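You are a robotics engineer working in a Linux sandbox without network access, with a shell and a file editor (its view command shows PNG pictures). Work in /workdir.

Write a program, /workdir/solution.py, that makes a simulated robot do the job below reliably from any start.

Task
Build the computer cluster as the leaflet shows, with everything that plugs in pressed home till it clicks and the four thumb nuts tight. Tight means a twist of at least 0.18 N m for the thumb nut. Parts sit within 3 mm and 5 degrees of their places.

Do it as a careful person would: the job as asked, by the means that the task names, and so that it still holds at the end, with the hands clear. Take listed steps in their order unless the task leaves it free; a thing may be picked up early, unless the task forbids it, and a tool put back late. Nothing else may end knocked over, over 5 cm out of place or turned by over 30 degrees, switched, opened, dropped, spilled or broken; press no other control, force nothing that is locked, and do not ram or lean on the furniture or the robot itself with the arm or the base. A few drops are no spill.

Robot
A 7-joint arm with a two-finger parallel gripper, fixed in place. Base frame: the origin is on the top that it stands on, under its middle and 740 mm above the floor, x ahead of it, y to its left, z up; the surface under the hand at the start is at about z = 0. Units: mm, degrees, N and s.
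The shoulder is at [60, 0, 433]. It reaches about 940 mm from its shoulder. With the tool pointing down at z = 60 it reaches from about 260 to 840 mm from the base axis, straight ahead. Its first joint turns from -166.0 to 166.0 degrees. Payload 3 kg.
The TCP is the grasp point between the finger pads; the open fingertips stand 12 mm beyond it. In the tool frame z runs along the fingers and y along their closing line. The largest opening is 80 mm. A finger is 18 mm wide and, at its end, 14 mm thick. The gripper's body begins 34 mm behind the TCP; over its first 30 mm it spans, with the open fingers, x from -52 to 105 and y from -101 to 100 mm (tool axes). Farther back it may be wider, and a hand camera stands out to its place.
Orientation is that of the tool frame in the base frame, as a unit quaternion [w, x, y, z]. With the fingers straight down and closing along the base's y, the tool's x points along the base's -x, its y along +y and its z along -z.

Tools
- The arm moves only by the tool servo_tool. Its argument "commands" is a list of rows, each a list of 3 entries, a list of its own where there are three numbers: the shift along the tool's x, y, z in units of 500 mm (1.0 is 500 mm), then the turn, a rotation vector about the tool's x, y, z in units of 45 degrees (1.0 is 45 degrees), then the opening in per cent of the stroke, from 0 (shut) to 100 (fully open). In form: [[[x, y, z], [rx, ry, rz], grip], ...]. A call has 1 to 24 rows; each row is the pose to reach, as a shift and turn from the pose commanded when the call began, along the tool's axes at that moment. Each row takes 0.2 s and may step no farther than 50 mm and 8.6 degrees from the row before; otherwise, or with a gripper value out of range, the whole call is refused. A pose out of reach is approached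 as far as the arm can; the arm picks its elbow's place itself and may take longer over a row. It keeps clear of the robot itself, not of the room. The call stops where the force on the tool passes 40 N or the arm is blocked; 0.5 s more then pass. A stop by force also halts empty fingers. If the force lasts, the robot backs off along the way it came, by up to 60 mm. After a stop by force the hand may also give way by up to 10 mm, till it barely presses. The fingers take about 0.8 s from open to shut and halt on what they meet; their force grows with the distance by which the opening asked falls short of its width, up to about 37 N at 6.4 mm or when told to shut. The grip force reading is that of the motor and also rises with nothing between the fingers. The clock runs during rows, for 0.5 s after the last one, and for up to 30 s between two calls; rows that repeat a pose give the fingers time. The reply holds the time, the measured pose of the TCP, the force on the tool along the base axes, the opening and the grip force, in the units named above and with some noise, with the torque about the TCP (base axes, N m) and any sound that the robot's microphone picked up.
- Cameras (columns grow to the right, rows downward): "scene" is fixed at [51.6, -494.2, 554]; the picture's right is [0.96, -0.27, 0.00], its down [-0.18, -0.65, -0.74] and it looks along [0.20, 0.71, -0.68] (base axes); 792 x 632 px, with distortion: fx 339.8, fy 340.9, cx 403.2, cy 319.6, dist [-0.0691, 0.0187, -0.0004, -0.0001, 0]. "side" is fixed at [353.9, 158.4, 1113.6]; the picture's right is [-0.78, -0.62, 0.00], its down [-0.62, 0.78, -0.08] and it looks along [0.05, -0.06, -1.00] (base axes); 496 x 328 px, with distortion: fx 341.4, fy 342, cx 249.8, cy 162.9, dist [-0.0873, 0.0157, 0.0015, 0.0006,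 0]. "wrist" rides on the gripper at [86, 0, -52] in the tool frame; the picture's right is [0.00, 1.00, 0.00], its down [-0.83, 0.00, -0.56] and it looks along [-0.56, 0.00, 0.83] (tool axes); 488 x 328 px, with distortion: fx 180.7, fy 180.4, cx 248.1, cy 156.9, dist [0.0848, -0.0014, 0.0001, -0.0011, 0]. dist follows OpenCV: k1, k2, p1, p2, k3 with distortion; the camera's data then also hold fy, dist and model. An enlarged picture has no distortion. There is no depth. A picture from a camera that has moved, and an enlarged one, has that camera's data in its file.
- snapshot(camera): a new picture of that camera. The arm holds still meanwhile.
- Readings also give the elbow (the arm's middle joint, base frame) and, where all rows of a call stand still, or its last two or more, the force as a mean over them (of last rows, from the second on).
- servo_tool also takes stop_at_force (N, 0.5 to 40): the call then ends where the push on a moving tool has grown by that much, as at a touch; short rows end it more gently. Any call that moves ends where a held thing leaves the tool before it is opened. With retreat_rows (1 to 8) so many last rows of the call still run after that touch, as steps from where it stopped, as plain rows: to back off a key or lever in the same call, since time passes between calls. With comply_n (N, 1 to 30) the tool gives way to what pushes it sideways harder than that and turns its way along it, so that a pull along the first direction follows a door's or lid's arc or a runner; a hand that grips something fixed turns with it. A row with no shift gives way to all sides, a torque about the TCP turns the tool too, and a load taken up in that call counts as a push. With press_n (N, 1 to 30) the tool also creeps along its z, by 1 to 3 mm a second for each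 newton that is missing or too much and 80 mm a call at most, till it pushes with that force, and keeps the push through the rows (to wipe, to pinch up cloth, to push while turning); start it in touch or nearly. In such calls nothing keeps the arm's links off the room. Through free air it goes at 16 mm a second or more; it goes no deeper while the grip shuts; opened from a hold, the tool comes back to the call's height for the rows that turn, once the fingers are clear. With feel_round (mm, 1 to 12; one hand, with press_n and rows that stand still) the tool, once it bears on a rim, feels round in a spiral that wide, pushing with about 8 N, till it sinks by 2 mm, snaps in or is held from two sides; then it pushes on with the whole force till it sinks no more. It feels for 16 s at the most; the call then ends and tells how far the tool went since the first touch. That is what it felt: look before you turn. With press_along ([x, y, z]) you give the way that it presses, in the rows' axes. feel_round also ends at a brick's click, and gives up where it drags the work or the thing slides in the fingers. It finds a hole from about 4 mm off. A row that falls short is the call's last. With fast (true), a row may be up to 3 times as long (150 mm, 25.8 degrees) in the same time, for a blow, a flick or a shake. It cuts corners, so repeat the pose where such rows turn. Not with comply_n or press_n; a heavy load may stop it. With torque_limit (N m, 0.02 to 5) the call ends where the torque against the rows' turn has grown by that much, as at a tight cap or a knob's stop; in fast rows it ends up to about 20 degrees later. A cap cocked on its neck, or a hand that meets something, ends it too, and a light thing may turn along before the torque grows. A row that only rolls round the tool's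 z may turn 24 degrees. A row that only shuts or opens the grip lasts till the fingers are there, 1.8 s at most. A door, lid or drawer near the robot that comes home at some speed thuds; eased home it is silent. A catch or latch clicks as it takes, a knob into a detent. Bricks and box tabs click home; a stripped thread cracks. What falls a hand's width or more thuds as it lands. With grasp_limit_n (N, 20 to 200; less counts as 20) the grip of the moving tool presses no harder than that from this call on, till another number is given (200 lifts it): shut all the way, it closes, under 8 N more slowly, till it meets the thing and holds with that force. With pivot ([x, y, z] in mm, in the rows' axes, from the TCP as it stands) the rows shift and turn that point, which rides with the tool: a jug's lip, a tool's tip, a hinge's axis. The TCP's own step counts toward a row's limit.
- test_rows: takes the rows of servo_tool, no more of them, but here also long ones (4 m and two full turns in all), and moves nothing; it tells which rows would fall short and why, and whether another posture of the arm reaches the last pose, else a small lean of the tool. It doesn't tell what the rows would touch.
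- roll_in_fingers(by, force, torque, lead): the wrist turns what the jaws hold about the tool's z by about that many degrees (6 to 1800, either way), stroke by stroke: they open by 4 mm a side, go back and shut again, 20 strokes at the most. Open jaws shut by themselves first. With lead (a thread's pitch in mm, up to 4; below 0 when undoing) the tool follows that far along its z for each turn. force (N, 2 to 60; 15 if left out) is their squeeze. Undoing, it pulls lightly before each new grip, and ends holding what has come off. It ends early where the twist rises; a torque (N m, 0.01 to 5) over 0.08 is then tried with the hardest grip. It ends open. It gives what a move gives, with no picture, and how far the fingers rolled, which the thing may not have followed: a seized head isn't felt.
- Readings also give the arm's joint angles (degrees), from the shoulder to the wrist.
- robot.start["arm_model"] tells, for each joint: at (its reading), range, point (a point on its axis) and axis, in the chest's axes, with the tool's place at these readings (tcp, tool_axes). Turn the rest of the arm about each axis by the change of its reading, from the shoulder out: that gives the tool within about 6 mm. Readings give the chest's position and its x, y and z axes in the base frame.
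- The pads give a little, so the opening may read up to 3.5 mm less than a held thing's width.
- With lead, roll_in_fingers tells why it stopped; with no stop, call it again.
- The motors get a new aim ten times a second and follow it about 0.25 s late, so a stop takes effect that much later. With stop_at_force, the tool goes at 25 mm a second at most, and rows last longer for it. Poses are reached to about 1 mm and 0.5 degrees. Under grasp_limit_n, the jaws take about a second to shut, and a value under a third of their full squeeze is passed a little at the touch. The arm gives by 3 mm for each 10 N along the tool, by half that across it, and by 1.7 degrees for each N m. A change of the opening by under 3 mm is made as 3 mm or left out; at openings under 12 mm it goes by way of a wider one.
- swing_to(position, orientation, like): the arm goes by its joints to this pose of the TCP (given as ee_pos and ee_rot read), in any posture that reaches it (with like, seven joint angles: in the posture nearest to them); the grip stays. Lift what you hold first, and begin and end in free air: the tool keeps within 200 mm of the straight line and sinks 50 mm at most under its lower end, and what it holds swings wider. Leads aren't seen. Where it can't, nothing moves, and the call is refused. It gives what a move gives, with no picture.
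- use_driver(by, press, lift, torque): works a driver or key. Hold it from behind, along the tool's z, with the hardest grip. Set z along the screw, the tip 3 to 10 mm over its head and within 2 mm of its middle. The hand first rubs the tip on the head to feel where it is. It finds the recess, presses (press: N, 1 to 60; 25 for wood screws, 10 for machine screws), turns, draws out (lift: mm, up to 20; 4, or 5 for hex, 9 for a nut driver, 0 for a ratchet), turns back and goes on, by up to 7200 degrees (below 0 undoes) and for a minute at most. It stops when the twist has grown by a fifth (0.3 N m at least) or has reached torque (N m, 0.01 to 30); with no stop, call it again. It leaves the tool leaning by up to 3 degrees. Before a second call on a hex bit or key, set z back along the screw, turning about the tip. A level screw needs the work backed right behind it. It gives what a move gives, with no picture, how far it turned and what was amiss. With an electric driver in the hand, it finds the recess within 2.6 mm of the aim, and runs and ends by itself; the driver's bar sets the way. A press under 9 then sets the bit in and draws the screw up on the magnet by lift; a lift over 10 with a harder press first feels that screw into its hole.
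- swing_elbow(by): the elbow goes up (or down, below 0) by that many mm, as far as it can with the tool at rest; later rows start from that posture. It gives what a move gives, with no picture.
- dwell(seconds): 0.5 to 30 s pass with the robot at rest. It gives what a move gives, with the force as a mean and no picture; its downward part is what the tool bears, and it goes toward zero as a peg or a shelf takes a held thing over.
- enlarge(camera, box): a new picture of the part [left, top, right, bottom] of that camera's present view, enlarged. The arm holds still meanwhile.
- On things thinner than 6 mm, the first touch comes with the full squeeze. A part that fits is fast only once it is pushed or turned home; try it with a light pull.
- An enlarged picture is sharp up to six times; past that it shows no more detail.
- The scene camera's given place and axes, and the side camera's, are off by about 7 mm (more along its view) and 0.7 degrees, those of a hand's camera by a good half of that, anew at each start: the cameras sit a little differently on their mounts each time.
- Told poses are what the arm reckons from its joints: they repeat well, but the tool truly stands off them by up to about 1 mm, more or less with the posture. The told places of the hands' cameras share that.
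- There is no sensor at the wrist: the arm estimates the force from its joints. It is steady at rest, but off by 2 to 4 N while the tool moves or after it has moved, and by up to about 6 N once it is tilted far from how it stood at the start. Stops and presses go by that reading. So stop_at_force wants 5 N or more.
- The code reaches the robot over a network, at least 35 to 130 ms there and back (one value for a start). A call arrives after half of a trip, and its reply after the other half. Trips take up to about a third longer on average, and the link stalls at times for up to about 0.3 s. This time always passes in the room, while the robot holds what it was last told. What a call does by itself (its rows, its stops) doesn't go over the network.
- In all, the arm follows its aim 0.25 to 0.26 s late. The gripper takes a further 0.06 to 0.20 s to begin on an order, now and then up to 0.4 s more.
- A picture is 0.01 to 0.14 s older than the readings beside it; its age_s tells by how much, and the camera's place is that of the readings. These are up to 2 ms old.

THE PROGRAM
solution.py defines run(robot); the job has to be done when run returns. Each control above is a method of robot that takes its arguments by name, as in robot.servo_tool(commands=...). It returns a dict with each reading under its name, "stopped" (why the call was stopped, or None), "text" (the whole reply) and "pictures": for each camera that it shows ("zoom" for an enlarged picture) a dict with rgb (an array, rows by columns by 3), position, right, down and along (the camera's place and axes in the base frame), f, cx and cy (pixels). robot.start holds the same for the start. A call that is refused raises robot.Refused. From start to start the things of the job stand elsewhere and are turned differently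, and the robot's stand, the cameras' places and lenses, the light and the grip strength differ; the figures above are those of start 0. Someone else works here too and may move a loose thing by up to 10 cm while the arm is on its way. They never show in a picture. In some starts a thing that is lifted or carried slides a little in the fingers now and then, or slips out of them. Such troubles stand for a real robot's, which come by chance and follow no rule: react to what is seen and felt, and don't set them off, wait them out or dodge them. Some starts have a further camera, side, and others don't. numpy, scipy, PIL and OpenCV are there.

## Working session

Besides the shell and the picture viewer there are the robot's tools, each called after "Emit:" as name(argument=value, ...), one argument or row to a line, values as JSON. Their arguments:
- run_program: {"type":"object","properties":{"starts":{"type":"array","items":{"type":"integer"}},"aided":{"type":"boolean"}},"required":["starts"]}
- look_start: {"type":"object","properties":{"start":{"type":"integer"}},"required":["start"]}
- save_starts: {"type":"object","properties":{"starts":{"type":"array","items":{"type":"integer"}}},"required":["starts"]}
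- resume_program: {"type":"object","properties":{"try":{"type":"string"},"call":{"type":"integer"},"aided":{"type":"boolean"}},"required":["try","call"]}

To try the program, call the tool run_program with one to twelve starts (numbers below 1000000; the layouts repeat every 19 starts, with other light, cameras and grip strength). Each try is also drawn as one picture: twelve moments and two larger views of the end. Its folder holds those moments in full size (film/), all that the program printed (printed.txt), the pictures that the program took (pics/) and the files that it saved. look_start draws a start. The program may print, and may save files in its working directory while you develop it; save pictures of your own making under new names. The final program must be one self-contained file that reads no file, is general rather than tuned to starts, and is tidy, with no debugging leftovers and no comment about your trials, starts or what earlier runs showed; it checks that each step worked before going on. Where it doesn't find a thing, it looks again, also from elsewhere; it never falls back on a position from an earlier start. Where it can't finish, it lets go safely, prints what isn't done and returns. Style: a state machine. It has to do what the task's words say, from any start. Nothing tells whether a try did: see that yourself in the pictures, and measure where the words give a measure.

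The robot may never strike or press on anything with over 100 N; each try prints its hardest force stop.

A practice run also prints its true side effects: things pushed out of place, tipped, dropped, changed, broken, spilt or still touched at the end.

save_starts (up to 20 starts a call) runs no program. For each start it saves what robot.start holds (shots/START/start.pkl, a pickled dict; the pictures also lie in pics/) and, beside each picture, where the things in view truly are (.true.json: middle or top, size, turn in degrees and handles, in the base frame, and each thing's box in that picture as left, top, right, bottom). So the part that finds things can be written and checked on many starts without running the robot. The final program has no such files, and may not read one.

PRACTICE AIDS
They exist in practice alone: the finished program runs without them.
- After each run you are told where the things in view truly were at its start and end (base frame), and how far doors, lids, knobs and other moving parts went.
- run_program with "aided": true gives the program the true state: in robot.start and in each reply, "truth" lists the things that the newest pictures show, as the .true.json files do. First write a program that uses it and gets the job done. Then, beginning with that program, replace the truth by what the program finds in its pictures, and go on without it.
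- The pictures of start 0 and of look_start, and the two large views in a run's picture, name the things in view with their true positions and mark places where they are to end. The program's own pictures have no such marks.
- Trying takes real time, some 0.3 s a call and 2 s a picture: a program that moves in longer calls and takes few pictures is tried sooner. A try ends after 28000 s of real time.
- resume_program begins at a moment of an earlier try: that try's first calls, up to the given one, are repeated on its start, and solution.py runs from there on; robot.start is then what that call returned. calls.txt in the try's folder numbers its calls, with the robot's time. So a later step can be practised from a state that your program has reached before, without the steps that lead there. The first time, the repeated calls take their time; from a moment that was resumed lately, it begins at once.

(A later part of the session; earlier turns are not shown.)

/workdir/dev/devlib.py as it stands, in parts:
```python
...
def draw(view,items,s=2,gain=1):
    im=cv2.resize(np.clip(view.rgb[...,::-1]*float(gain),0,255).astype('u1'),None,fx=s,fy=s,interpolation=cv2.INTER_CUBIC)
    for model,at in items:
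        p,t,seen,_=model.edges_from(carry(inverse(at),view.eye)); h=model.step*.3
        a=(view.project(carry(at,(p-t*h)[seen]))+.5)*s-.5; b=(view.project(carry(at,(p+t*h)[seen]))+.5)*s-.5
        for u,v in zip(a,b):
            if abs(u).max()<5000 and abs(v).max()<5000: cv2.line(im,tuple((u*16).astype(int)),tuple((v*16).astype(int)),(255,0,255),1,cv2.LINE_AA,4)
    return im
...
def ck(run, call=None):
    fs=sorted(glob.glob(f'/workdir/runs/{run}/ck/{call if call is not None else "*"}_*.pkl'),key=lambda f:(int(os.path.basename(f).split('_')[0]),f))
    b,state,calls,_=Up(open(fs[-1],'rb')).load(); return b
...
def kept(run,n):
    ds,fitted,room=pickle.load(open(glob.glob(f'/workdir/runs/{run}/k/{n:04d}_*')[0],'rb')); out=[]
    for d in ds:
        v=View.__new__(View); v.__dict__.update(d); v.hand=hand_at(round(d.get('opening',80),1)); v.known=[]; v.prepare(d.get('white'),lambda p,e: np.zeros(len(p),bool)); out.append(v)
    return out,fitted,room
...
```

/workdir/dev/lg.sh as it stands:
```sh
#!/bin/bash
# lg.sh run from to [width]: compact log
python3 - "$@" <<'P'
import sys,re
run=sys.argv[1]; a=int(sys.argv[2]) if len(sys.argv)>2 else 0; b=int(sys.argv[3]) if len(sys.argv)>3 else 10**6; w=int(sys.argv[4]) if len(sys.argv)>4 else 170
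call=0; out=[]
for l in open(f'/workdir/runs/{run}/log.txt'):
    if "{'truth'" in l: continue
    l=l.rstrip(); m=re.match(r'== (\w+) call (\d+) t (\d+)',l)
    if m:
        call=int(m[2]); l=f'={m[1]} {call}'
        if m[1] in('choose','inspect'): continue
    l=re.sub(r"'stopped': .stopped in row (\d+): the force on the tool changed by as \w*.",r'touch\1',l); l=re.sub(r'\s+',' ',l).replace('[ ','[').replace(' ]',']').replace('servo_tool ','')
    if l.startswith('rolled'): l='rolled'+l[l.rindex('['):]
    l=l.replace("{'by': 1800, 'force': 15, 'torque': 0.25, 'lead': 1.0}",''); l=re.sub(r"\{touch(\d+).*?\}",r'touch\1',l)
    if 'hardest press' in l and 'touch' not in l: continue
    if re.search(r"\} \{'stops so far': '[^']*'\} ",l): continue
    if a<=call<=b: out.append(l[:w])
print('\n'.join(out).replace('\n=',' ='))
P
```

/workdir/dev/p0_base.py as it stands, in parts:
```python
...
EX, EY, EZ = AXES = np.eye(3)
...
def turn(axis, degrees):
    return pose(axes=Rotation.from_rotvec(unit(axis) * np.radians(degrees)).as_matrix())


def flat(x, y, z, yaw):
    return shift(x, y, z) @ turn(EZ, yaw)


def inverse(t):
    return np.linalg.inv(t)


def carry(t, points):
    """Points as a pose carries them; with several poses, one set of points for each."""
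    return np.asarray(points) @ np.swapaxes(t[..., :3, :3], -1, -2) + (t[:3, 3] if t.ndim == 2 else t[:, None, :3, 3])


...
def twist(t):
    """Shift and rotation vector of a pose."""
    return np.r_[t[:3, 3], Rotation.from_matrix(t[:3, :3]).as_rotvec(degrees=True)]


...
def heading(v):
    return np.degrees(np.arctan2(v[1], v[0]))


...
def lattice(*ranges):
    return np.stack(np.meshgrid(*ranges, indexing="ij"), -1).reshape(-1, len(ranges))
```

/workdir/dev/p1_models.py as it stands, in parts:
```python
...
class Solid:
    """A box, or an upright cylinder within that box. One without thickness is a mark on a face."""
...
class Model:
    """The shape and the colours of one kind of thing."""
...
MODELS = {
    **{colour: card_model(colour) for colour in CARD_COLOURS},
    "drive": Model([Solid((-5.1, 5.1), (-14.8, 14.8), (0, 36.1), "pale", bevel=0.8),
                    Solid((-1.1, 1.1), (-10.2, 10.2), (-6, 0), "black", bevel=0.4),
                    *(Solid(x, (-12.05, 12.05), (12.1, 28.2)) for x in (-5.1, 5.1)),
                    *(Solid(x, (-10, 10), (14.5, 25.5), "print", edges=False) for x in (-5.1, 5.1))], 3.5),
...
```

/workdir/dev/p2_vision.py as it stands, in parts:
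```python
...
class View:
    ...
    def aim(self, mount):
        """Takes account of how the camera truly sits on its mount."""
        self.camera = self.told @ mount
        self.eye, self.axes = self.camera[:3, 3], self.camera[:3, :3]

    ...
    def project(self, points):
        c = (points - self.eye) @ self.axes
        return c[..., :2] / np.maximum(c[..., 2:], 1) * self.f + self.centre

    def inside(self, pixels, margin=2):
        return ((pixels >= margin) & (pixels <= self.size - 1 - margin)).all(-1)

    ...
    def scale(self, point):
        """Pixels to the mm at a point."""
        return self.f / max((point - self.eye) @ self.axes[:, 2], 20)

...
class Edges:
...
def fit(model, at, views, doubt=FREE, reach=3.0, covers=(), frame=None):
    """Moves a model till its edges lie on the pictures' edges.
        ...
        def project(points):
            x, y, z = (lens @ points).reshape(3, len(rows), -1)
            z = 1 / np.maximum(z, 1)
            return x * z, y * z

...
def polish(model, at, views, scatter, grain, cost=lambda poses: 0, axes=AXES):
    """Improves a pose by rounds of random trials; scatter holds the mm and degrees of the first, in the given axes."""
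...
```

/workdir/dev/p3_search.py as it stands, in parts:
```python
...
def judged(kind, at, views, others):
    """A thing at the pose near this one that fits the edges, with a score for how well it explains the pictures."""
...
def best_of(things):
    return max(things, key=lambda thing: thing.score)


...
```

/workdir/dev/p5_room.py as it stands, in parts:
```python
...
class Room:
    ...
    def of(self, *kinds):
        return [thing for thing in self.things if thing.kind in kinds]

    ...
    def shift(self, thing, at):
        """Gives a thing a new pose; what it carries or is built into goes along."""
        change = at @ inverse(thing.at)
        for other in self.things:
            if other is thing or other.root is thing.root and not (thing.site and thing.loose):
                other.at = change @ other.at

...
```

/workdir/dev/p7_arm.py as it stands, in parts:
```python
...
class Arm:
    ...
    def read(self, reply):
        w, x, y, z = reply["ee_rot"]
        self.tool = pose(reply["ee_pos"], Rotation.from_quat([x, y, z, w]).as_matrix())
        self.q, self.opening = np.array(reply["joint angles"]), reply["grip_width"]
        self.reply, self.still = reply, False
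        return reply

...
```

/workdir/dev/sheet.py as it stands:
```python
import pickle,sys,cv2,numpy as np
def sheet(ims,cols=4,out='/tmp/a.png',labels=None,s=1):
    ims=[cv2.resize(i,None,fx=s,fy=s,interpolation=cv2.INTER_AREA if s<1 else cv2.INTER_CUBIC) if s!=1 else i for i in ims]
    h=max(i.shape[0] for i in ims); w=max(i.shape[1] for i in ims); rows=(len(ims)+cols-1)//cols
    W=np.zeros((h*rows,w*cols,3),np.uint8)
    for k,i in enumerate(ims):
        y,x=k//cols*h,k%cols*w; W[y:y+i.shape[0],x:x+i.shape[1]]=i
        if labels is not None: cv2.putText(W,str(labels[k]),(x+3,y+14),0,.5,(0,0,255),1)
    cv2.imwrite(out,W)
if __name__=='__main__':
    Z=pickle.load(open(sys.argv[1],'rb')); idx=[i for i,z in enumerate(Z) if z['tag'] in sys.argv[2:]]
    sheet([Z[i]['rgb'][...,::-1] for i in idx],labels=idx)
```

```bash
cd /workdir/dev; ./lg.sh 027_start39 0 140 260 | grep -v "^ travel" | head -30; python3 - <<'P'
from devlib import *
for run in ('027_start39','023_start1','027_start38','027_start47'):
    b=ck(run); l=b.room.of('leaflet')[0]; print(run,l.at[:3,3],heading(l.at[:,0]),l.at[2,:3],l.doubt)
P
```

```text
=rise 0 =find_leaflet 1
hunt [('leaflet', [639.0, 249.0, 93.0], 0.47), ('leaflet', [244.0, 339.0, 93.0], 0.14)] =take_stock 17
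 REFUSED 42 swing_to {'position': [389.836, 182.239, 478.3], 'orientation': [0.0, 0.445, 0.895, 0.0], 'like': [-14.099, -40.791, 35.726, 142.003, 23.336, 74.329, 60.749]} from [-30.7 -41.3 5. 149. 3.3 72.2 76.9] it found no way there; nothing moved
 REFUSED 43 swing_to {'position': [389.836, 182.239, 478.3], 'orientation': [0.0, 0.445, 0.895, 0.0], 'like': [-14.099, -40.791, 35.726, 142.003, 23.336, 74.329, 60.749]} from [-21.7 -40.8 19.9 145.4 12.8 73.2 69.4] it found no way there; nothing moved
 REFUSED 44 swing_to {'position': [389.836, 182.239, 478.3], 'orientation': [0.0, 0.445, 0.895, 0.0], 'like': [-14.099, -40.791, 35.726, 142.003, 23.336, 74.329, 60.749]} from [-17.8 -41. 27.8 143.8 18.1 73.7 65.4] it found no way there; nothing moved
 REFUSED 45 swing_to {'position': [389.836, 182.239, 478.3], 'orientation': [0.0, 0.445, 0.895, 0.0], 'like': [-14.099, -40.791, 35.726, 142.003, 23.336, 74.329, 60.749]} from [-15.6 -40.8 31.6 142.9 20.4 74. 63.4] it found no way there; nothing moved
FAULT the arm did not get through =recover 45 =take_stock 45
[1] board [125.03 441.31 -3.96] 0.414900799821159
calib [-0.12 0.51 -10.34 -0.26 0.25 -0.3] 0.07279064845155267 [0.88 0.89 0.87 0.85 0.85 0.87 0.86 0.84]
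leaflet [505.15 250.85 0.61] -89.9224116117195 0.34653401497670044
leaflet [505.66 251.21 0.13] -89.83995958862737 0.33504901056801056
table [518.57 258.28 -0.] -89.89866650299028 0.220654447793495
table [518.62 258.37 -0.01] -89.89400805287767 0.22109087569188085
hunt [('deck', [247.0, -115.0, 13.0], 0.63)]
hunt [('base', [283.0, 149.0, 45.0], 0.56), ('base', [380.0, -132.0, 44.0], 0.24)]
hunt [('card tray', [403.0, 425.0, 8.0], 0.7), ('card tray', [399.0, -116.0, 7.0], 0.26)]
hunt [('power tray', [398.0, -134.0, 9.0], 0.66)]
hunt [('red', [279.0, 296.0, 11.0], 0.74)]
hunt [('yellow', [373.0, 545.0, 12.0], 0.69)]
hunt [('blue', [382.0, 90.0, 10.0], 0.7)]
hunt [('purple', [468.0, 272.0, 9.0], 0.73)]
hunt [('nut', [594.0, -165.0, 11.0], 0.77), ('nut', [542.0, -112.0, 10.0], 0.76), ('nut', [353.0, -381.0, 9.0], 0.75), ('nut', [429.0, -325.0, 11.0], 0.68), ('nut', [746.0, 54.0, 11.0], 0.61)]
hunt [('fuse', [372.0, 2.0, 5.0], 0.71)]
hunt [('drive', [450.0, 69.0, 5.0], 0.73), ('drive', [405.0, 192.0, 7.0], 0.7), ('power', [470.0, -61.0, 11.0], 0.64), ('drive', [188.0, 584.0, 5.0], 0.59), ('power', [492.0, 11.0, 18.0], 0.31), ('drive', [529.0, 11.0, 9.0], 0.28)]
hunt [('spacer', [471.0, 11.0, 31.0], 0.8), ('spacer', [471.0, 11.0, 32.0], 0.77), ('spacer', [387.0, 141.0, 29.0], 0.77), ('spacer', [201.0, -279.0, 32.0], 0.69), ('spacer', [184.0, 185.0, 29.0], 0.6)]
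027_start39 [505.66 251.21   0.13] -89.83995958862737 [-0.    0.84  0.54] 1.5
023_start1 [511.26 154.7    2.44] -89.89561657473293 [0.   0.84 0.55] 1.5
027_start38 [ 626.86 -114.72    1.67] -135.23841356126437 [0.   0.84 0.55] 1.5
027_start47 [520.2   45.44   2.72] -89.15493666315925 [0.   0.84 0.55] 1.5
```

View /workdir/runs/027_start39/film.png

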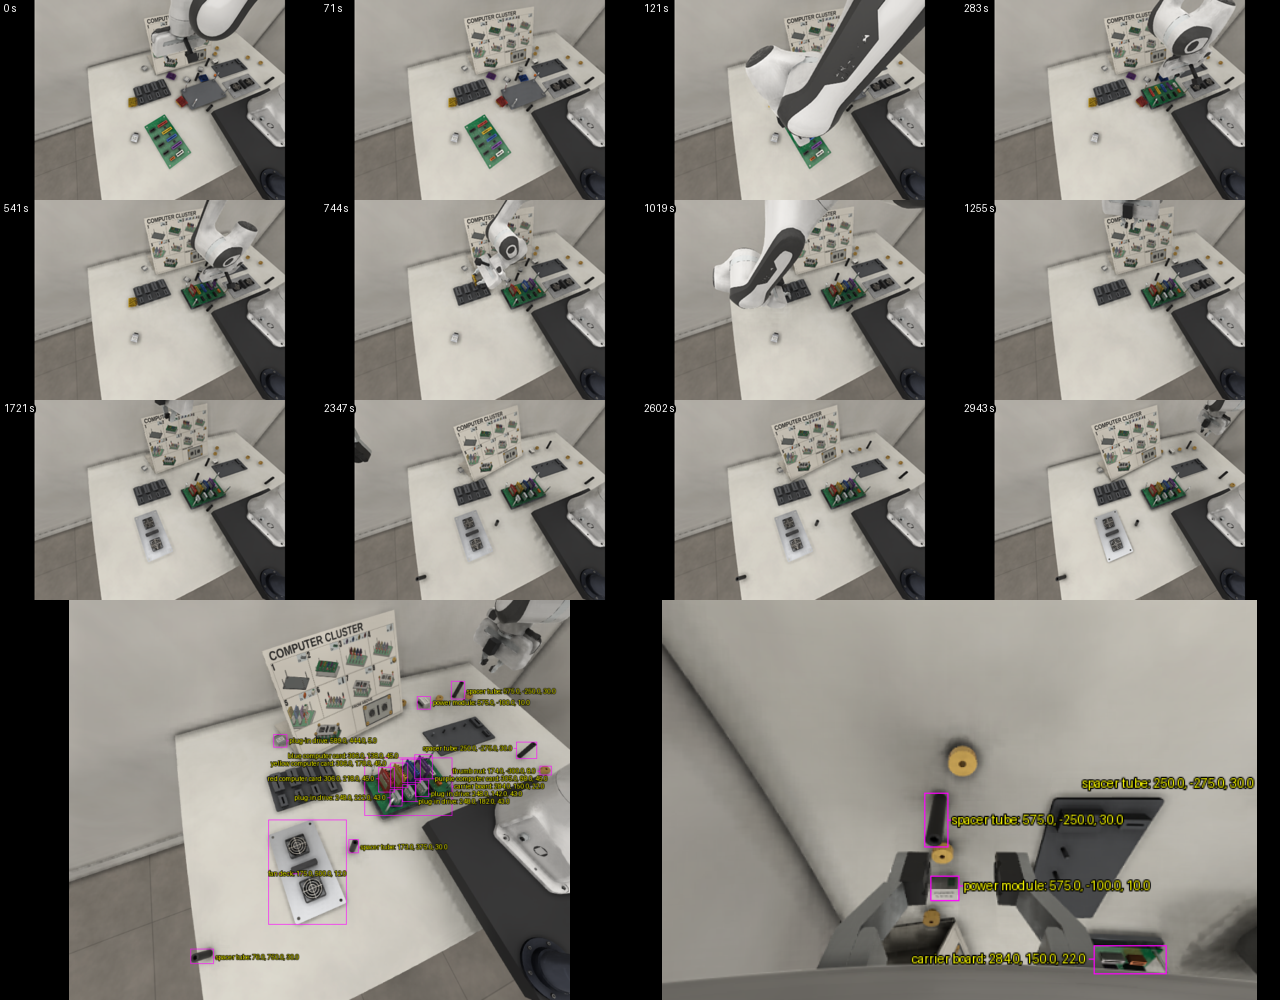

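```bash
cd /workdir/dev; cat p3_search.py | sed -n 1,186p
```

```text
# ----------------------------------------------------------------------------- finding things

PLUGS = (*CARD_COLOURS, "drive", "power", "fuse")
UPRIGHT, ON_BACK = np.eye(4), turn(EY, -90)
RESTS = {**{kind: [ON_BACK, turn(EY, 90), turn(EX, 90), turn(EX, -90), turn(EX, 180), UPRIGHT] for kind in PLUGS},
         "spacer": [UPRIGHT, turn(EX, 90)], "nut": [UPRIGHT, turn(EX, 180), turn(EX, 90)], "leaflet": [turn(EX, 57)]}
FURNITURE = ("board", "leaflet", "deck", "base", "card tray", "power tray")
FIXTURES = ("stand", "cluster", "leaflet", "base", "card tray", "power tray")
FAINT, FAIR, SURE = 0.3, 0.5, 0.62
DOUBT = 3.0  # mm by which a thing may be off till it is seen from near by


def rests_of(kind):
    return RESTS.get(kind, [UPRIGHT])


class Thing:
    """One thing on the table, where it is believed to be."""

    def __init__(self, kind, at, score=1.0):
        self.kind, self.model, self.at, self.score = kind, MODELS[kind], at, score
        self.site, self.doubt, self.moves, self.drags, self.failed = None, DOUBT, 0, 0, []

    @property
    def loose(self):
        """Whether it is a part that is not built in yet."""
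        return self.kind not in FIXTURES and (self.site is None or self.site.use == "holder")

    @property
    def root(self):
        """The thing on the table that carries it."""
        return self.site.host.root if self.site else self

    @property
    def middle(self):
        return carry(self.at, self.model.middle)

    @property
    def corners(self):
        return carry(self.at, self.model.corners)

    def distance(self, points):
        return self.model.distance(carry(inverse(self.at), points))


def grounded(places, things):
    """The places, each on the table or on the highest plate that lies there."""
    places = places * [1.0, 1.0, 0.0]
    for thing in things:
        if thing.kind in FURNITURE and thing.kind != "leaflet":
            plate = max(thing.model.solids, key=lambda solid: solid.half[0])
            on = (np.abs(carry(inverse(thing.at), places)) < plate.half)[:, :2].all(1)
            places[on, 2] = np.maximum(places[on, 2], thing.at[2, 3] + plate.hi[2])
    return places


def resting(model, axes, places):
    """Poses of a model, turned so, with its middle over these places and its lowest point at their height."""
    poses = np.tile(axes, (len(places), 1, 1))
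    poses[:, :3, 3] = places - np.r_[carry(axes, model.middle)[:2], lowest(axes, model.shell)]
    return poses


def headings(kind, rest, grain):
    """The ways that a thing may be turned on the table, in steps that move its rim by about two grains."""
    if kind in ("spacer", "nut") and abs(rest[2, 2]) > 0.9:
        return [rest]
    full = 180 if kind in ("base", "deck", "spacer") else 360
    return [turn(EZ, yaw) @ rest for yaw in spread(0, full, np.degrees(2 * grain / MODELS[kind].radius))]


def grain_of(kind):
    return float(np.clip(MODELS[kind].radius / 9, 2.2, 12))


def tried(kind, rests, places, views, grain, samples):
    """A pose for each rest, heading and place, and how well each explains the pictures."""
    model = MODELS[kind]
    poses = [resting(model, axes, places) for rest in rests for axes in headings(kind, rest, grain)]
    return np.array(poses), np.array([likeness(model, like, views, grain, samples) for like in poses])


def peaks(marks, scores, gap, count):
    """The best few of some points or poses, of which no two have all their marks within gap."""
    left, found = np.argsort(-scores)[:min(3000, (scores > 0).sum())], []
    while len(found) < count and len(left):
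        found.append(left[0])
        left = left[np.linalg.norm(marks[left] - marks[left[0]], axis=-1).max(-1) > gap]
    return found


def sightings(kind, rests, places, views, count):
    """The places where something most like this kind of thing shows; places gives places at a step."""
    grain = grain_of(kind)
    places = places(2.6 * grain)
    scores = np.max([likeness(MODELS[kind], resting(MODELS[kind], axes, places), views, 3 * grain, 8)
                     for rest in rests for axes in headings(kind, rest, 5 * grain)], axis=0)
    places = places[np.argsort(-scores)[:min(600, (scores > 0.2 * scores.max()).sum())]]
    places = (places[:, None] + 0.65 * grain * lattice([-1, 1], [-1, 1], [0])).reshape(-1, 3)
    if not len(places):
        return places
    scores = tried(kind, rests, places, views, 1.3 * grain, 30)[1].max(0)
    return places[peaks(places[:, None], scores, 0.6 * MODELS[kind].radius + 6, count)]


def oddness(kind, poses):
    """How unlikely poses are for a thing at rest: sunk into the table, high up, tilted or turned over."""
    foot = lowest(poses, MODELS[kind].shell[::3])
    leans = np.degrees(np.arccos((poses[:, 2, :3] @ np.array([rest[2, :3] for rest in rests_of(kind)]).T).clip(-1, 1)))
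    return 0.02 * np.maximum(-foot - 1, 0) + 0.001 * (np.abs(foot) + leans.min(1) + leans[:, 0].clip(0, 70))


def judged(kind, at, views, others):
    """A thing at the pose near this one that fits the edges, with a score for how well it explains the pictures."""
    model, near = MODELS[kind], [other for other in others if other.distance(carry(at, MODELS[kind].middle)) < 60]
    doubt = (30, 30, 0.3, 0.1, 0.1, 30) if kind in FIXTURES else (30, 30, 30, 8, 8, 30)
    covers = [other for other in near if other.kind not in FURNITURE or other.site]
    at, support = fit(model, at, views, doubt, 0.5 * grain_of(kind) + 1, covers, shift(*carry(at, model.middle)))
    gap = min([lowest(at, model.shell)] + [other.distance(carry(at, model.shell[::3])).min() for other in near])
    sunk, afloat = max(-gap - 2.5, 0), np.clip(gap - 3, 0, 15) * (kind != "leaflet")
    colour = likeness(model, at[None], views, 0.4 * grain_of(kind), 90)[0]
    return Thing(kind, at, np.sqrt(colour * support) - oddness(kind, at[None])[0] - 0.02 * sunk - 0.006 * afloat)


def recognise(kind, rests, place, views, others):
    """The thing of this kind, in or near one of these rests, that best explains what shows round a place."""
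    model, grain, small = MODELS[kind], grain_of(kind), kind not in FURNITURE
    views = [view for view in views if view.shows(place, 1.2 * model.radius)]
    ground = grounded(place[None], others if small else [])
    places = ground + lattice(*[np.arange(-2, 3) * grain] * 2, [0, 7, 14, 21] if small else [0])
    scatter = (grain, grain, 4, 9, 9, 7) if small else (grain / 2, grain / 2, 0.01, 0.01, 0.01, 400 / model.radius)
    poses, scores = tried(kind, rests, places, views, grain, 40)
    poses, scores, found = poses.reshape(-1, 4, 4), scores.ravel(), [Thing(kind, shift(*(place - model.middle)), 0.0)]
    for k in peaks(carry(poses, model.corners[::7]), scores, 3.5 * grain, 4):
        if scores[k] > max(0.8 * scores.max(), 0.1):
            at = polish(model, poses[k], views, scatter, 0.7 * grain, lambda trials: oddness(kind, trials))
            found.append(judged(kind, at, views, others))
    return best_of(found)


def levelled(thing):
    """The thing's pose, laid flat on the table if it nearly lies so."""
    up = max((rest[2, :3] for rest in rests_of(thing.kind)), key=lambda up: up @ thing.at[2, :3])
    lean = Rotation.align_vectors([EZ], [thing.at[:3, :3] @ up])[0]
    at = pose(axes=lean.as_matrix() @ thing.at[:3, :3])
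    at = moved(at, thing.middle - carry(at, thing.model.middle))
    foot, slight = lowest(at, thing.model.corners), np.degrees(lean.magnitude()) < min(5, 100 / thing.model.radius)
    if thing.kind in FURNITURE:
        return at if slight else thing.at
    return moved(at, -foot / 2 * EZ) if slight and abs(foot + 0.3) < 0.9 else thing.at


def best_of(things):
    return max(things, key=lambda thing: thing.score)


def reversals(thing):
    """The poses in which a plug-in part looks much the same: end for end, and the power module also back to front."""
    centre = shift(z=thing.model.solids[0].middle[2])
    axes = AXES if thing.kind == "power" else [EX] * (thing.kind in PLUGS)
    return [thing.at @ centre @ turn(axis, 180) @ inverse(centre) for axis in axes]


def reconsidered(thing, views, others):
    """The thing, or one of its kind in another rest where that explains the pictures better."""
    rests = rests_of(thing.kind)
    if thing.score > SURE or len(rests) == 1:
        return thing
    return best_of([thing, recognise(thing.kind, rests, thing.middle, views, others)])


def hunt(wanted, rests, places, views, others):
    """The likeliest things of some kinds that look alike; wanted tells how many of each, rests how many rests to try."""
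    total, found = sum(wanted.values()), []
    sites = np.vstack([sightings(kind, rests_of(kind)[:rests], places, views, 2 * count + 1) for kind, count in wanted.items()])
    for k in peaks(sites[:, None], np.arange(len(sites), 0, -1), 12, len(sites)):
        if sum(thing.score > SURE for thing in found) < total:
            new = best_of([recognise(kind, rests_of(kind)[:rests], sites[k], views, others) for kind in wanted])
            twins = [thing for thing in found if np.linalg.norm(thing.middle - new.middle) < 0.6 * new.model.radius]
            found = [thing for thing in found if thing not in twins] + [best_of([new, *twins])]
    found = [reconsidered(thing, views, others) for thing in sorted(found, key=lambda thing: -thing.score)[:total + 1]]
    found.sort(key=lambda thing: -thing.score)
    log('hunt', [(t.kind, t.middle.round().tolist(), round(float(t.score), 2)) for t in found])
    return [thing for kind, count in wanted.items() for thing in [t for t in found if t.kind == kind and t.score > FAINT][:count]]
```

```bash
cd /workdir/dev; cat > t_leaf.py <<'P'
from devlib import *
ims=[]
for run in sorted(glob.glob('/workdir/runs/027_*')):
    run=run.split('/')[-1]
    calls=sorted(int(os.path.basename(f).split('_')[0]) for f in glob.glob(f'/workdir/runs/{run}/ck/*')); c=[x for x in calls if x>3][0]
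    b=ck(run,c); L=ck(run); views=b.first_views; at=L.room.of('leaflet')[0].at
    for v in views: v.aim(L.mount)
    out=[]
    for dx in (-101,0,101):
        f=judged('leaflet',at@shift(dx),views,[]); out.append((round(f.score,2),f.at[:2,3].round().tolist()))
    print(run[-2:],len(views),out,flush=True)
    if run[-2:] in('39','47'): ims+=[draw(v,[(MODELS['leaflet'],at)],1) for v in views][:8]
sheet(ims,'/workdir/pics/k.png',cols=4) if 0 else cv2.imwrite('/workdir/pics/k.png',np.vstack([np.hstack([cv2.resize(i,(325,218)) for i in (ims+[0*ims[0]]*4)[k:k+4]]) for k in range(0,len(ims),4)]))
P
timeout 550 python3 t_leaf.py
```

```text
38 10 [(np.float64(0.41), [700.0, -44.0]), (np.float64(0.51), [627.0, -115.0]), (np.float64(0.24), [557.0, -185.0])]
39 10 [(np.float64(0.14), [504.0, 351.0]), (np.float64(0.34), [506.0, 251.0]), (np.float64(0.49), [506.0, 150.0])]
40 10 [(np.float64(0.34), [531.0, 223.0]), (np.float64(0.49), [528.0, 121.0]), (np.float64(0.27), [525.0, 20.0])]
45 10 [(np.float64(0.21), [640.0, -112.0]), (np.float64(0.24), [560.0, -180.0]), (np.float64(0.21), [483.0, -246.0])]
47 10 [(np.float64(0.31), [518.0, 146.0]), (np.float64(0.43), [520.0, 45.0]), (np.float64(0.27), [521.0, -56.0])]
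48 10 [(np.float64(0.31), [505.0, 111.0]), (np.float64(0.44), [509.0, 13.0]), (np.float64(0.2), [513.0, -87.0])]
49 10 [(np.float64(0.25), [519.0, 377.0]), (np.float64(0.43), [516.0, 272.0]), (np.float64(0.24), [514.0, 171.0])]
50 10 [(np.float64(0.29), [508.0, 160.0]), (np.float64(0.42), [512.0, 60.0]), (np.float64(0.16), [516.0, -41.0])]
51 10 [(np.float64(0.28), [513.0, 167.0]), (np.float64(0.35), [515.0, 65.0]), (np.float64(0.24), [518.0, -39.0])]
53 10 [(np.float64(0.35), [608.0, -47.0]), (np.float64(0.52), [537.0, -116.0]), (np.float64(0.33), [464.0, -188.0])]
54 10 [(np.float64(0.29), [506.0, 454.0]), (np.float64(0.45), [507.0, 351.0]), (np.float64(0.24), [510.0, 249.0])]
56 10 [(np.float64(0.3), [504.0, 106.0]), (np.float64(0.4), [504.0, 1.0]), (np.float64(0.24), [504.0, -100.0])]
```

View /workdir/pics/k.png

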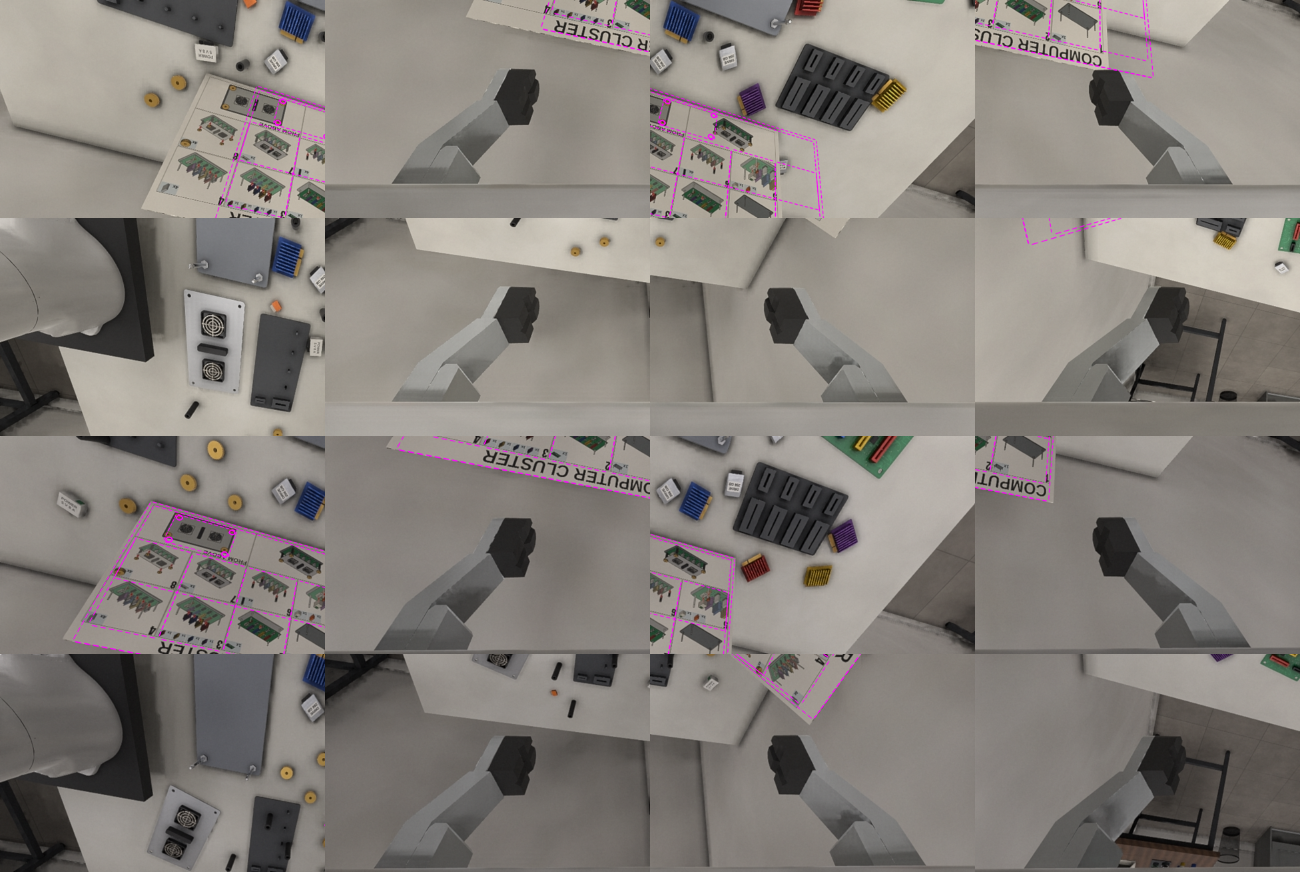

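```bash
cd /workdir/dev; grep -n "def polish" -A22 p2_vision.py; grep -n "^def fit" -A48 p2_vision.py; grep -h "leaflet" /workdir/runs/027_start45/log.txt | head -3; cat > t_leaf.py <<'P'
from devlib import *
def placed(at,views):
    model=MODELS['leaflet']
    starts=[polish(model, at @ shift(aside), views, (10, 10, 0.01, 0.01, 0.01, 2.5), 5) for aside in (-101, 0, 101)]
    return [judged("leaflet", s, views, []) for s in starts]
ims=[]
for run in sorted(glob.glob('/workdir/runs/027_*'))[int(sys.argv[1])::2]:
    run=run.split('/')[-1]
    calls=sorted(int(os.path.basename(f).split('_')[0]) for f in glob.glob(f'/workdir/runs/{run}/ck/*')); c=[x for x in calls if x>3][0]
    b=ck(run,c); L=ck(run); views=b.first_views; at=b.room.of('leaflet')[0].at; t0=time.time()
    f=placed(at,views); at=best_of(f).at
    for v in views: v.aim(L.mount)
    g=placed(at,views); old=L.room.of('leaflet')[0].at; new=best_of(g).at
    print(run[-2:],np.array([x.score for x in f]),at[:3,3].round(),np.array([x.score for x in g]),new[:3,3].round(),round(heading(new[:,0]),1),'old',old[:3,3].round(),round(heading(old[:,0]),1),round(time.time()-t0),flush=True)
P
(timeout 500 python3 t_leaf.py 0 > /tmp/a0.txt &  timeout 500 python3 t_leaf.py 1 > /tmp/a1.txt; wait); cat /tmp/a0.txt /tmp/a1.txt
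```

```text
275:def polish(model, at, views, scatter, grain, cost=lambda poses: 0, axes=AXES):
276-    """Improves a pose by rounds of random trials; scatter holds the mm and degrees of the first, in the given axes."""
277-    random, scatter = np.random.default_rng(0), np.array(scatter, float)
278-    for _ in range(6):
279-        trials = random.normal(size=(160, 6)) * scatter * np.minimum(np.arange(160), 1)[:, None]
280-        poses = nudged(at, model.middle, trials, axes)
281-        scores = likeness(model, poses, views, grain) - cost(poses)
282-        best = trials[np.argsort(-scores)[:14]]
283-        at = nudged(at, model.middle, best[:6].mean(0, keepdims=True), axes)[0]
284-        scatter, grain = 0.35 * scatter + 0.65 * best.std(0), grain * 0.85
285-    return at
286-
287-
288-def nudged(at, middle, twists, axes):
289-    """Many poses: at, shifted along some axes and turned about them through its point middle."""
290-    poses = np.tile(at, (len(twists), 1, 1))
291-    poses[:, :3, :3] = Rotation.from_rotvec(twists[:, 3:] @ axes.T, degrees=True).as_matrix() @ at[:3, :3]
292-    poses[:, :3, 3] = carry(at, middle) + twists[:, :3] @ axes.T - poses[:, :3, :3] @ middle
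293-    return poses
294-
295-
296-class Imprint:
297-    """How a thing in the hand looks: points on it, evenly spread in a picture, and the edges that show at them."""
207:def fit(model, at, views, doubt=FREE, reach=3.0, covers=(), frame=None):
208-    """Moves a model till its edges lie on the pictures' edges.
209-
210-    doubt holds how far the pose may be off along and about the axes of frame (the model's own if not given),
211-    reach how many mm the edges are looked for; covers are things that may hide some. Gives the pose and the share of the edges that were met.
212-    """
213-    hinge = shift(*model.middle) if frame is None else inverse(at) @ frame
214-    start, stiffness, support = at @ hinge, 1 / np.square(doubt), 0.0
215-    for part in (1.0, 0.45, 0.2):
216-        widths = [max(reach * part * view.scale(at[:3, 3]), 1.6) / 2 for view in views]
217-        found = [(Edges(model, at, view, 2.5 * width, covers), width) for view, width in zip(views, widths)]
218-        found = [(edges, width) for edges, width in found if edges.count > 3]
219-        if not found:
220-            return at, 0.0
221-        for _ in range(4):
222-            normal, pull = np.diag(stiffness), -stiffness * twist(inverse(start) @ at @ hinge)
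223-            for edges, width in found:
224-                way, worth = edges.misses(at, width)
225-                slopes = edges.slopes(at, at @ hinge)
226-                weighted = slopes.T * (worth / width ** 2 * min(1, 40 / edges.count))
227-                normal, pull = normal + weighted @ slopes, pull + weighted @ way
228-            at = at @ hinge @ untwist(np.linalg.solve(normal, pull)) @ inverse(hinge)
229-        support = np.concatenate([edges.misses(at, 1.0)[1] for edges, _ in found]).mean()
230-    return at, float(support)
231-
232-
233-def likeness(model, poses, views, grain, samples=60):
234-    """How well the model, in each of many like poses, explains the pictures; grain is the mm that don't matter.
235-
236-    With fewer than ten samples only the colours count.
237-    """
238-    outline, due = np.zeros((2, len(poses)))
239-    met, weights = np.zeros((2, len(model.colours), len(poses)))
240-    middles = carry(poses, [model.middle])[:, 0]
241-    for view in views:
242-        rows = np.flatnonzero(view.inside(view.project(middles), -model.radius * view.scale(view.ground(view.size / 2, 10))))
243-        if not len(rows):
244-            continue
245-        middle = middles[rows].mean(0)
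246-        level = int(np.clip(np.round(np.log2(grain * view.scale(middle) / 1.6)), 0, 5))
247-        sight = unit(view.eye - middle) @ poses[rows[0], :3, :3]
248-        rims, ends, patches = model.look_from(tuple(np.round(sight * 4)), samples)
249-        lens = np.array([[view.f, 0, view.centre[0]], [0, view.f, view.centre[1]], [0, 0, 2 ** level]]) @ inverse(view.camera)[:3]
250-        lens = np.float32(lens @ poses[rows]).transpose(1, 0, 2).reshape(-1, 4)
251-
252-        def project(points):
253-            x, y, z = (lens @ points).reshape(3, len(rows), -1)
254-            z = 1 / np.maximum(z, 1)
255-            return x * z, y * z
== find_leaflet call 1 t 1 wall 2 cpu 1 104MB
hunt [('leaflet', [642.0, -277.0, 93.0], 0.43), ('leaflet', [458.0, 238.0, 93.0], 0.13)]
leaflet [ 558.47 -179.86    0.97] -139.09925093107864 0.23779747687545327
38 [0.21 0.43 0.24] [ 623. -117.    1.] [0.38 0.5  0.24] [ 622. -113.    2.] -133.6 old [ 627. -115.    2.] -135.2 1
40 [0.29 0.52 0.26] [523. 114.   1.] [0.21 0.36 0.2 ] [526. 127.   1.] -94.3 old [528. 119.   0.] -91.7 1
47 [0.32 0.44 0.25] [520.  45.  -0.] [0.23 0.34 0.24] [508.  38.  -0.] -86.2 old [520.  45.   3.] -89.2 1
49 [0.28 0.42 0.31] [506. 273.   1.] [0.27 0.43 0.31] [504. 267.   1.] -90.5 old [516. 272.   2.] -91.2 1
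51 [0.21 0.38 0.28] [507.  69.   2.] [0.23 0.4  0.25] [509.  71.   1.] -89.0 old [515.  63.   3.] -88.6 1
54 [0.2  0.47 0.29] [505. 355.   1.] [0.15 0.37 0.18] [501. 352.   1.] -90.0 old [508. 351.   3.] -88.4 1
39 [0.18 0.18 0.61] [507. 149.   2.] [0.16 0.53 0.27] [506. 149.   1.] -89.7 old [506. 251.   0.] -89.8 1
45 [0.32 0.43 0.3 ] [ 558. -172.    2.] [0.36 0.49 0.33] [ 550. -168.    2.] -137.3 old [ 560. -180.    1.] -139.5 1
48 [0.2  0.36 0.26] [504.  13.   2.] [0.2  0.43 0.2 ] [507.  15.   1.] -89.3 old [509.  13.   3.] -88.0 1
50 [0.29 0.45 0.21] [510.  65.   0.] [0.18 0.33 0.19] [508.  61.   0.] -90.3 old [512.  60.   1.] -87.4 1
53 [0.32 0.49 0.27] [ 535. -116.    1.] [0.34 0.52 0.31] [ 535. -115.    1.] -135.4 old [ 537. -116.    1.] -136.3 1
56 [0.24 0.41 0.25] [498.   2.   2.] [0.29 0.42 0.23] [498.   5.   2.] -89.7 old [504.   1.   3.] -90.0 1
```

```bash
cd /workdir/dev; cat > t_leaf.py <<'P'
from devlib import *
M=MODELS['leaflet']
def best(starts,views,doubt,reach):
    fits=[fit(M,s,views,doubt,reach,(),shift(*carry(s,M.middle))) for s in starts]
    return max(fits,key=lambda f:f[1])
def around(at,d,a): 
    T=flat(*at[:2,3],0,heading(at[:,0]))
    return [T@flat(x,y,0,w)@inverse(T)@at for x,y,w in lattice([-d,0,d],[-d,0,d],[-a,0,a])]
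for run in sorted(glob.glob('/workdir/runs/027_*'))[int(sys.argv[1])::2]:
    run=run.split('/')[-1]
    calls=sorted(int(os.path.basename(f).split('_')[0]) for f in glob.glob(f'/workdir/runs/{run}/ck/*')); c=[x for x in calls if x>3][0]
    b=ck(run,c); L=ck(run); views=b.first_views; at=L.room.of('leaflet')[0].at; t0=time.time()
    if run[-2:]=='39': at=at@shift(101)
    for v in views: v.aim(L.mount)
    D=(30,30,.3,.1,.1,30); s0=fit(M,at,views,D,2)[1]
    a1,s1=best(around(at,10,3),views,D,7); a2,s2=best(around(a1,5,1.5),views,D,4)
    a3,s3=best([a2],views,(30,30,5,5,5,30),5); a3,s3=best([a3],views,(30,30,5,5,5,30),3)
    f=lambda a:(a[:3,3].round(1).tolist(),round(heading(a[:,0]),1))
    print(run[-2:],np.array([s0,s1,s2,s3]),f(a1),f(a2),f(a3),round(np.degrees(np.arccos(a3[2,2])),1),round(time.time()-t0),flush=True)
P
(timeout 500 python3 t_leaf.py 0 > /tmp/a0.txt &  timeout 500 python3 t_leaf.py 1 > /tmp/a1.txt; wait); cat /tmp/a0.txt /tmp/a1.txt | sed 's/np.float64//g'
```

```text
38 [0.52 0.53 0.55 0.56] ([626.6, -119.7, 1.5], (-133.9)) ([627.9, -117.9, 1.7], (-133.7)) ([628.7, -119.3, 1.5], (-134.8)) 56.9 3
40 [0.47 0.53 0.55 0.62] ([533.9, 124.5, 1.6], (-91.5)) ([533.4, 124.7, 2.5], (-91.7)) ([532.0, 123.9, 6.2], (-91.4)) 57.8 4
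47 [0.55 0.56 0.56 0.66] ([519.5, 45.4, 3.4], (-89.2)) ([519.1, 45.3, 3.8], (-89.3)) ([518.5, 45.4, 7.7], (-88.8)) 58.7 4
49 [0.56 0.58 0.58 0.56] ([510.1, 267.3, 1.4], (-91.1)) ([510.2, 267.3, 1.3], (-91.1)) ([511.0, 267.6, 0.6], (-91.5)) 57.8 4
51 [0.48 0.51 0.54 0.56] ([515.2, 72.9, 3.3], (-88.6)) ([515.2, 69.3, 3.5], (-88.7)) ([513.9, 68.4, 5.0], (-89.4)) 56.7 4
54 [0.53 0.54 0.55 0.65] ([511.7, 352.6, 3.1], (-89.4)) ([511.4, 352.7, 3.6], (-89.6)) ([511.0, 350.8, 6.9], (-90.3)) 58.4 4
39 [0.53 0.54 0.53 0.6 ] ([506.1, 149.7, -0.3], (-89.7)) ([506.3, 150.1, -0.6], (-89.9)) ([505.9, 149.2, 2.6], (-89.8)) 59.0 4
45 [0.43 0.51 0.52 0.54] ([552.3, -172.6, 0.7], (-139.0)) ([554.1, -171.5, 0.6], (-138.6)) ([556.4, -171.8, -1.2], (-138.9)) 58.6 4
48 [0.49 0.55 0.57 0.73] ([513.0, 16.3, 3.3], (-89.4)) ([513.1, 12.5, 3.4], (-89.5)) ([512.2, 13.8, 9.8], (-89.0)) 59.9 4
50 [0.45 0.47 0.52 0.54] ([516.2, 64.1, 2.2], (-89.2)) ([515.5, 60.2, 3.0], (-89.3)) ([514.4, 60.1, 4.3], (-89.4)) 56.6 4
53 [0.53 0.53 0.56 0.56] ([536.6, -116.1, 0.9], (-136.4)) ([538.0, -117.7, 1.1], (-135.1)) ([537.3, -116.5, 3.1], (-135.9)) 56.2 4
56 [0.55 0.55 0.55 0.72] ([504.3, 1.1, 3.2], (-89.9)) ([504.4, 5.1, 3.3], (-90.0)) ([503.4, 6.7, 8.2], (-89.8)) 59.1 4
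```

```bash
cd /workdir/dev; python3 - <<'P'
s=open('t_leaf.py').read()
s=s[:s.index("    D=(30,30,.3")]+'''    out=[]
    for tilt,z in((57,2),(60,2),(60,10),(63,10),(62,16)):
        a=flat(*at[:2,3],z,heading(at[:,0]))@turn(EX,tilt); D=(30,30,.3,.1,.1,30)
        a1,s1=best(around(a,9,2.5),views,D,6); a3,s3=best([a1],views,(30,30,5,5,5,30),4); a3,s3=best([a3],views,(30,30,5,5,5,30),3); out.append((s3,a3))
    s,a=max(out,key=lambda x:x[0])
    print(run[-2:],np.array([o[0] for o in out]),a[:3,3].round(1),round(heading(a[:,0]),1),round(np.degrees(np.arccos(a[2,2])),1),'roll',round(np.degrees(a[2,0]),1),'top',carry(a,[0,297,0]).round(),'old top',carry(at,[0,297,0]).round(),twist(L.mount)[:3],flush=True)
'''
open('t_leaf.py','w').write(s)
P
(timeout 500 python3 t_leaf.py 0 > /tmp/a0.txt &  timeout 500 python3 t_leaf.py 1 > /tmp/a1.txt; wait); cat /tmp/a0.txt /tmp/a1.txt | sed 's/np.float64//g'; grep -h -i -A3 leaflet /workdir/shots/0/pics/*scene*.true.json | head -c 600
```

```text
38 [0.57 0.63 0.66 0.6  0.58] [ 629.  -115.5    8.5] -134.9 59.9 roll 0.5 top [ 736. -219.  265.] old top [ 741. -229.  251.] [-2.03  3.05  5.03]
40 [0.61 0.59 0.76 0.74 0.62] [531.8 121.2   9.2] -91.2 59.7 roll -0.5 top [682. 116. 266.] old top [689. 114. 250.] [ 3.92  1.84 -0.42]
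47 [0.58 0.6  0.74 0.72 0.64] [518.5  45.2   9.6] -88.6 59.7 roll -0.6 top [668.  46. 266.] old top [683.  48. 251.] [ 0.27 -2.69 -6.69]
49 [0.56 0.65 0.73 0.73 0.6 ] [514.7 268.5  10.3] -91.7 60.1 roll 0.5 top [663. 266. 268.] old top [678. 271. 250.] [-3.96 -2.26 -3.15]
51 [0.52 0.57 0.69 0.55 0.62] [513.9  70.    9.6] -89.2 59.4 roll 0.4 top [665.  74. 265.] old top [679.  67. 251.] [ 2.24  2.15 -7.94]
54 [0.65 0.66 0.7  0.62 0.6 ] [509.8 349.9  11.7] -90.4 60.0 roll 0.3 top [658. 350. 269.] old top [670. 354. 251.] [-3.76 -2.11 -6.55]
39 [0.74 0.6  0.74 0.73 0.61] [510.  149.3   8.7] -89.9 59.2 roll -0.3 top [662. 148. 264.] old top [667. 150. 250.] [ -0.12   0.51 -10.34]
45 [0.55 0.66 0.69 0.57 0.5 ] [ 552.2 -168.3    9.1] -138.6 59.4 roll -0.4 top [ 651. -283.  265.] old top [ 665. -303.  250.] [-0.83 -0.08  2.09]
48 [0.72 0.6  0.73 0.71 0.62] [512.2  13.8   9.9] -89.0 59.9 roll -0.4 top [661.  15. 267.] old top [672.  20. 251.] [ 0.81  1.11 -7.25]
50 [0.54 0.57 0.67 0.64 0.57] [514.1  59.4   9.9] -88.7 59.9 roll -0.5 top [663.  61. 267.] old top [674.  68. 250.] [ 0.82 -1.64 -4.15]
53 [0.58 0.64 0.73 0.61 0.57] [ 535.7 -113.5    9.6] -134.4 59.4 roll -0.5 top [ 642. -221.  265.] old top [ 648. -233.  250.] [3.53 1.27 0.49]
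56 [0.55 0.62 0.77 0.59 0.63] [503.5   7.1   9.7] -89.6 59.8 roll -0.5 top [653.   6. 267.] old top [667.   1. 251.] [ 2.61 -0.13  1.57]
```

```bash
cd /workdir/dev; cat > t_lf2.py <<'P'
from devlib import *
cands=[]
for run,(x,y,h) in (('027_start56',(503.5,7.1,-89.6)),('027_start48',(512.2,13.8,-89)),('027_start39',(510,149.3,-89.9))):
    at=flat(x,y,9.6,h)@turn(EX,60); pts=carry(at,[(210,0,0),(-210,0,0),(210,40,-60),(-210,40,-60)])
    for f in sorted(glob.glob(f'/workdir/runs/{run}/k/*_close*')+glob.glob(f'/workdir/runs/{run}/k/*_near*'))[:45]:
        n=int(os.path.basename(f)[:4])
        for v in kept(run,n)[0]:
            for k in (0,1):
                p=pts[[k,k+2]]
                if v.inside(v.project(p),10).all() and ((p-v.eye)@v.axes[:,2]>10).all():
                    side=abs(carry(inverse(at),v.eye)[0])-210
                    cands.append((v.scale(p[0])*(1+(side>40)),run,n,v,at))
cands.sort(key=lambda c:-c[0]); print([(round(c[0],1),c[1][-2:],c[2]) for c in cands[:6]])
M=Model([Solid((-210,210),(0,297),(-2,0))],12)
ims=[cv2.resize(draw(c[3],[(M,c[4])],1,1.2),(440,296)) for c in cands[:6]]; ims+=[0*ims[0]]*6
cv2.imwrite('/workdir/pics/k.png',np.vstack([np.hstack(ims[:3]),np.hstack(ims[3:6])]))
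P
timeout 500 python3 t_lf2.py
```

```text
[(np.float64(3.5), '39', 196), (np.float64(2.5), '48', 71), (np.float64(2.5), '39', 25), (np.float64(2.1), '39', 184), (np.float64(2.0), '48', 333), (np.float64(1.9), '39', 184)]
```

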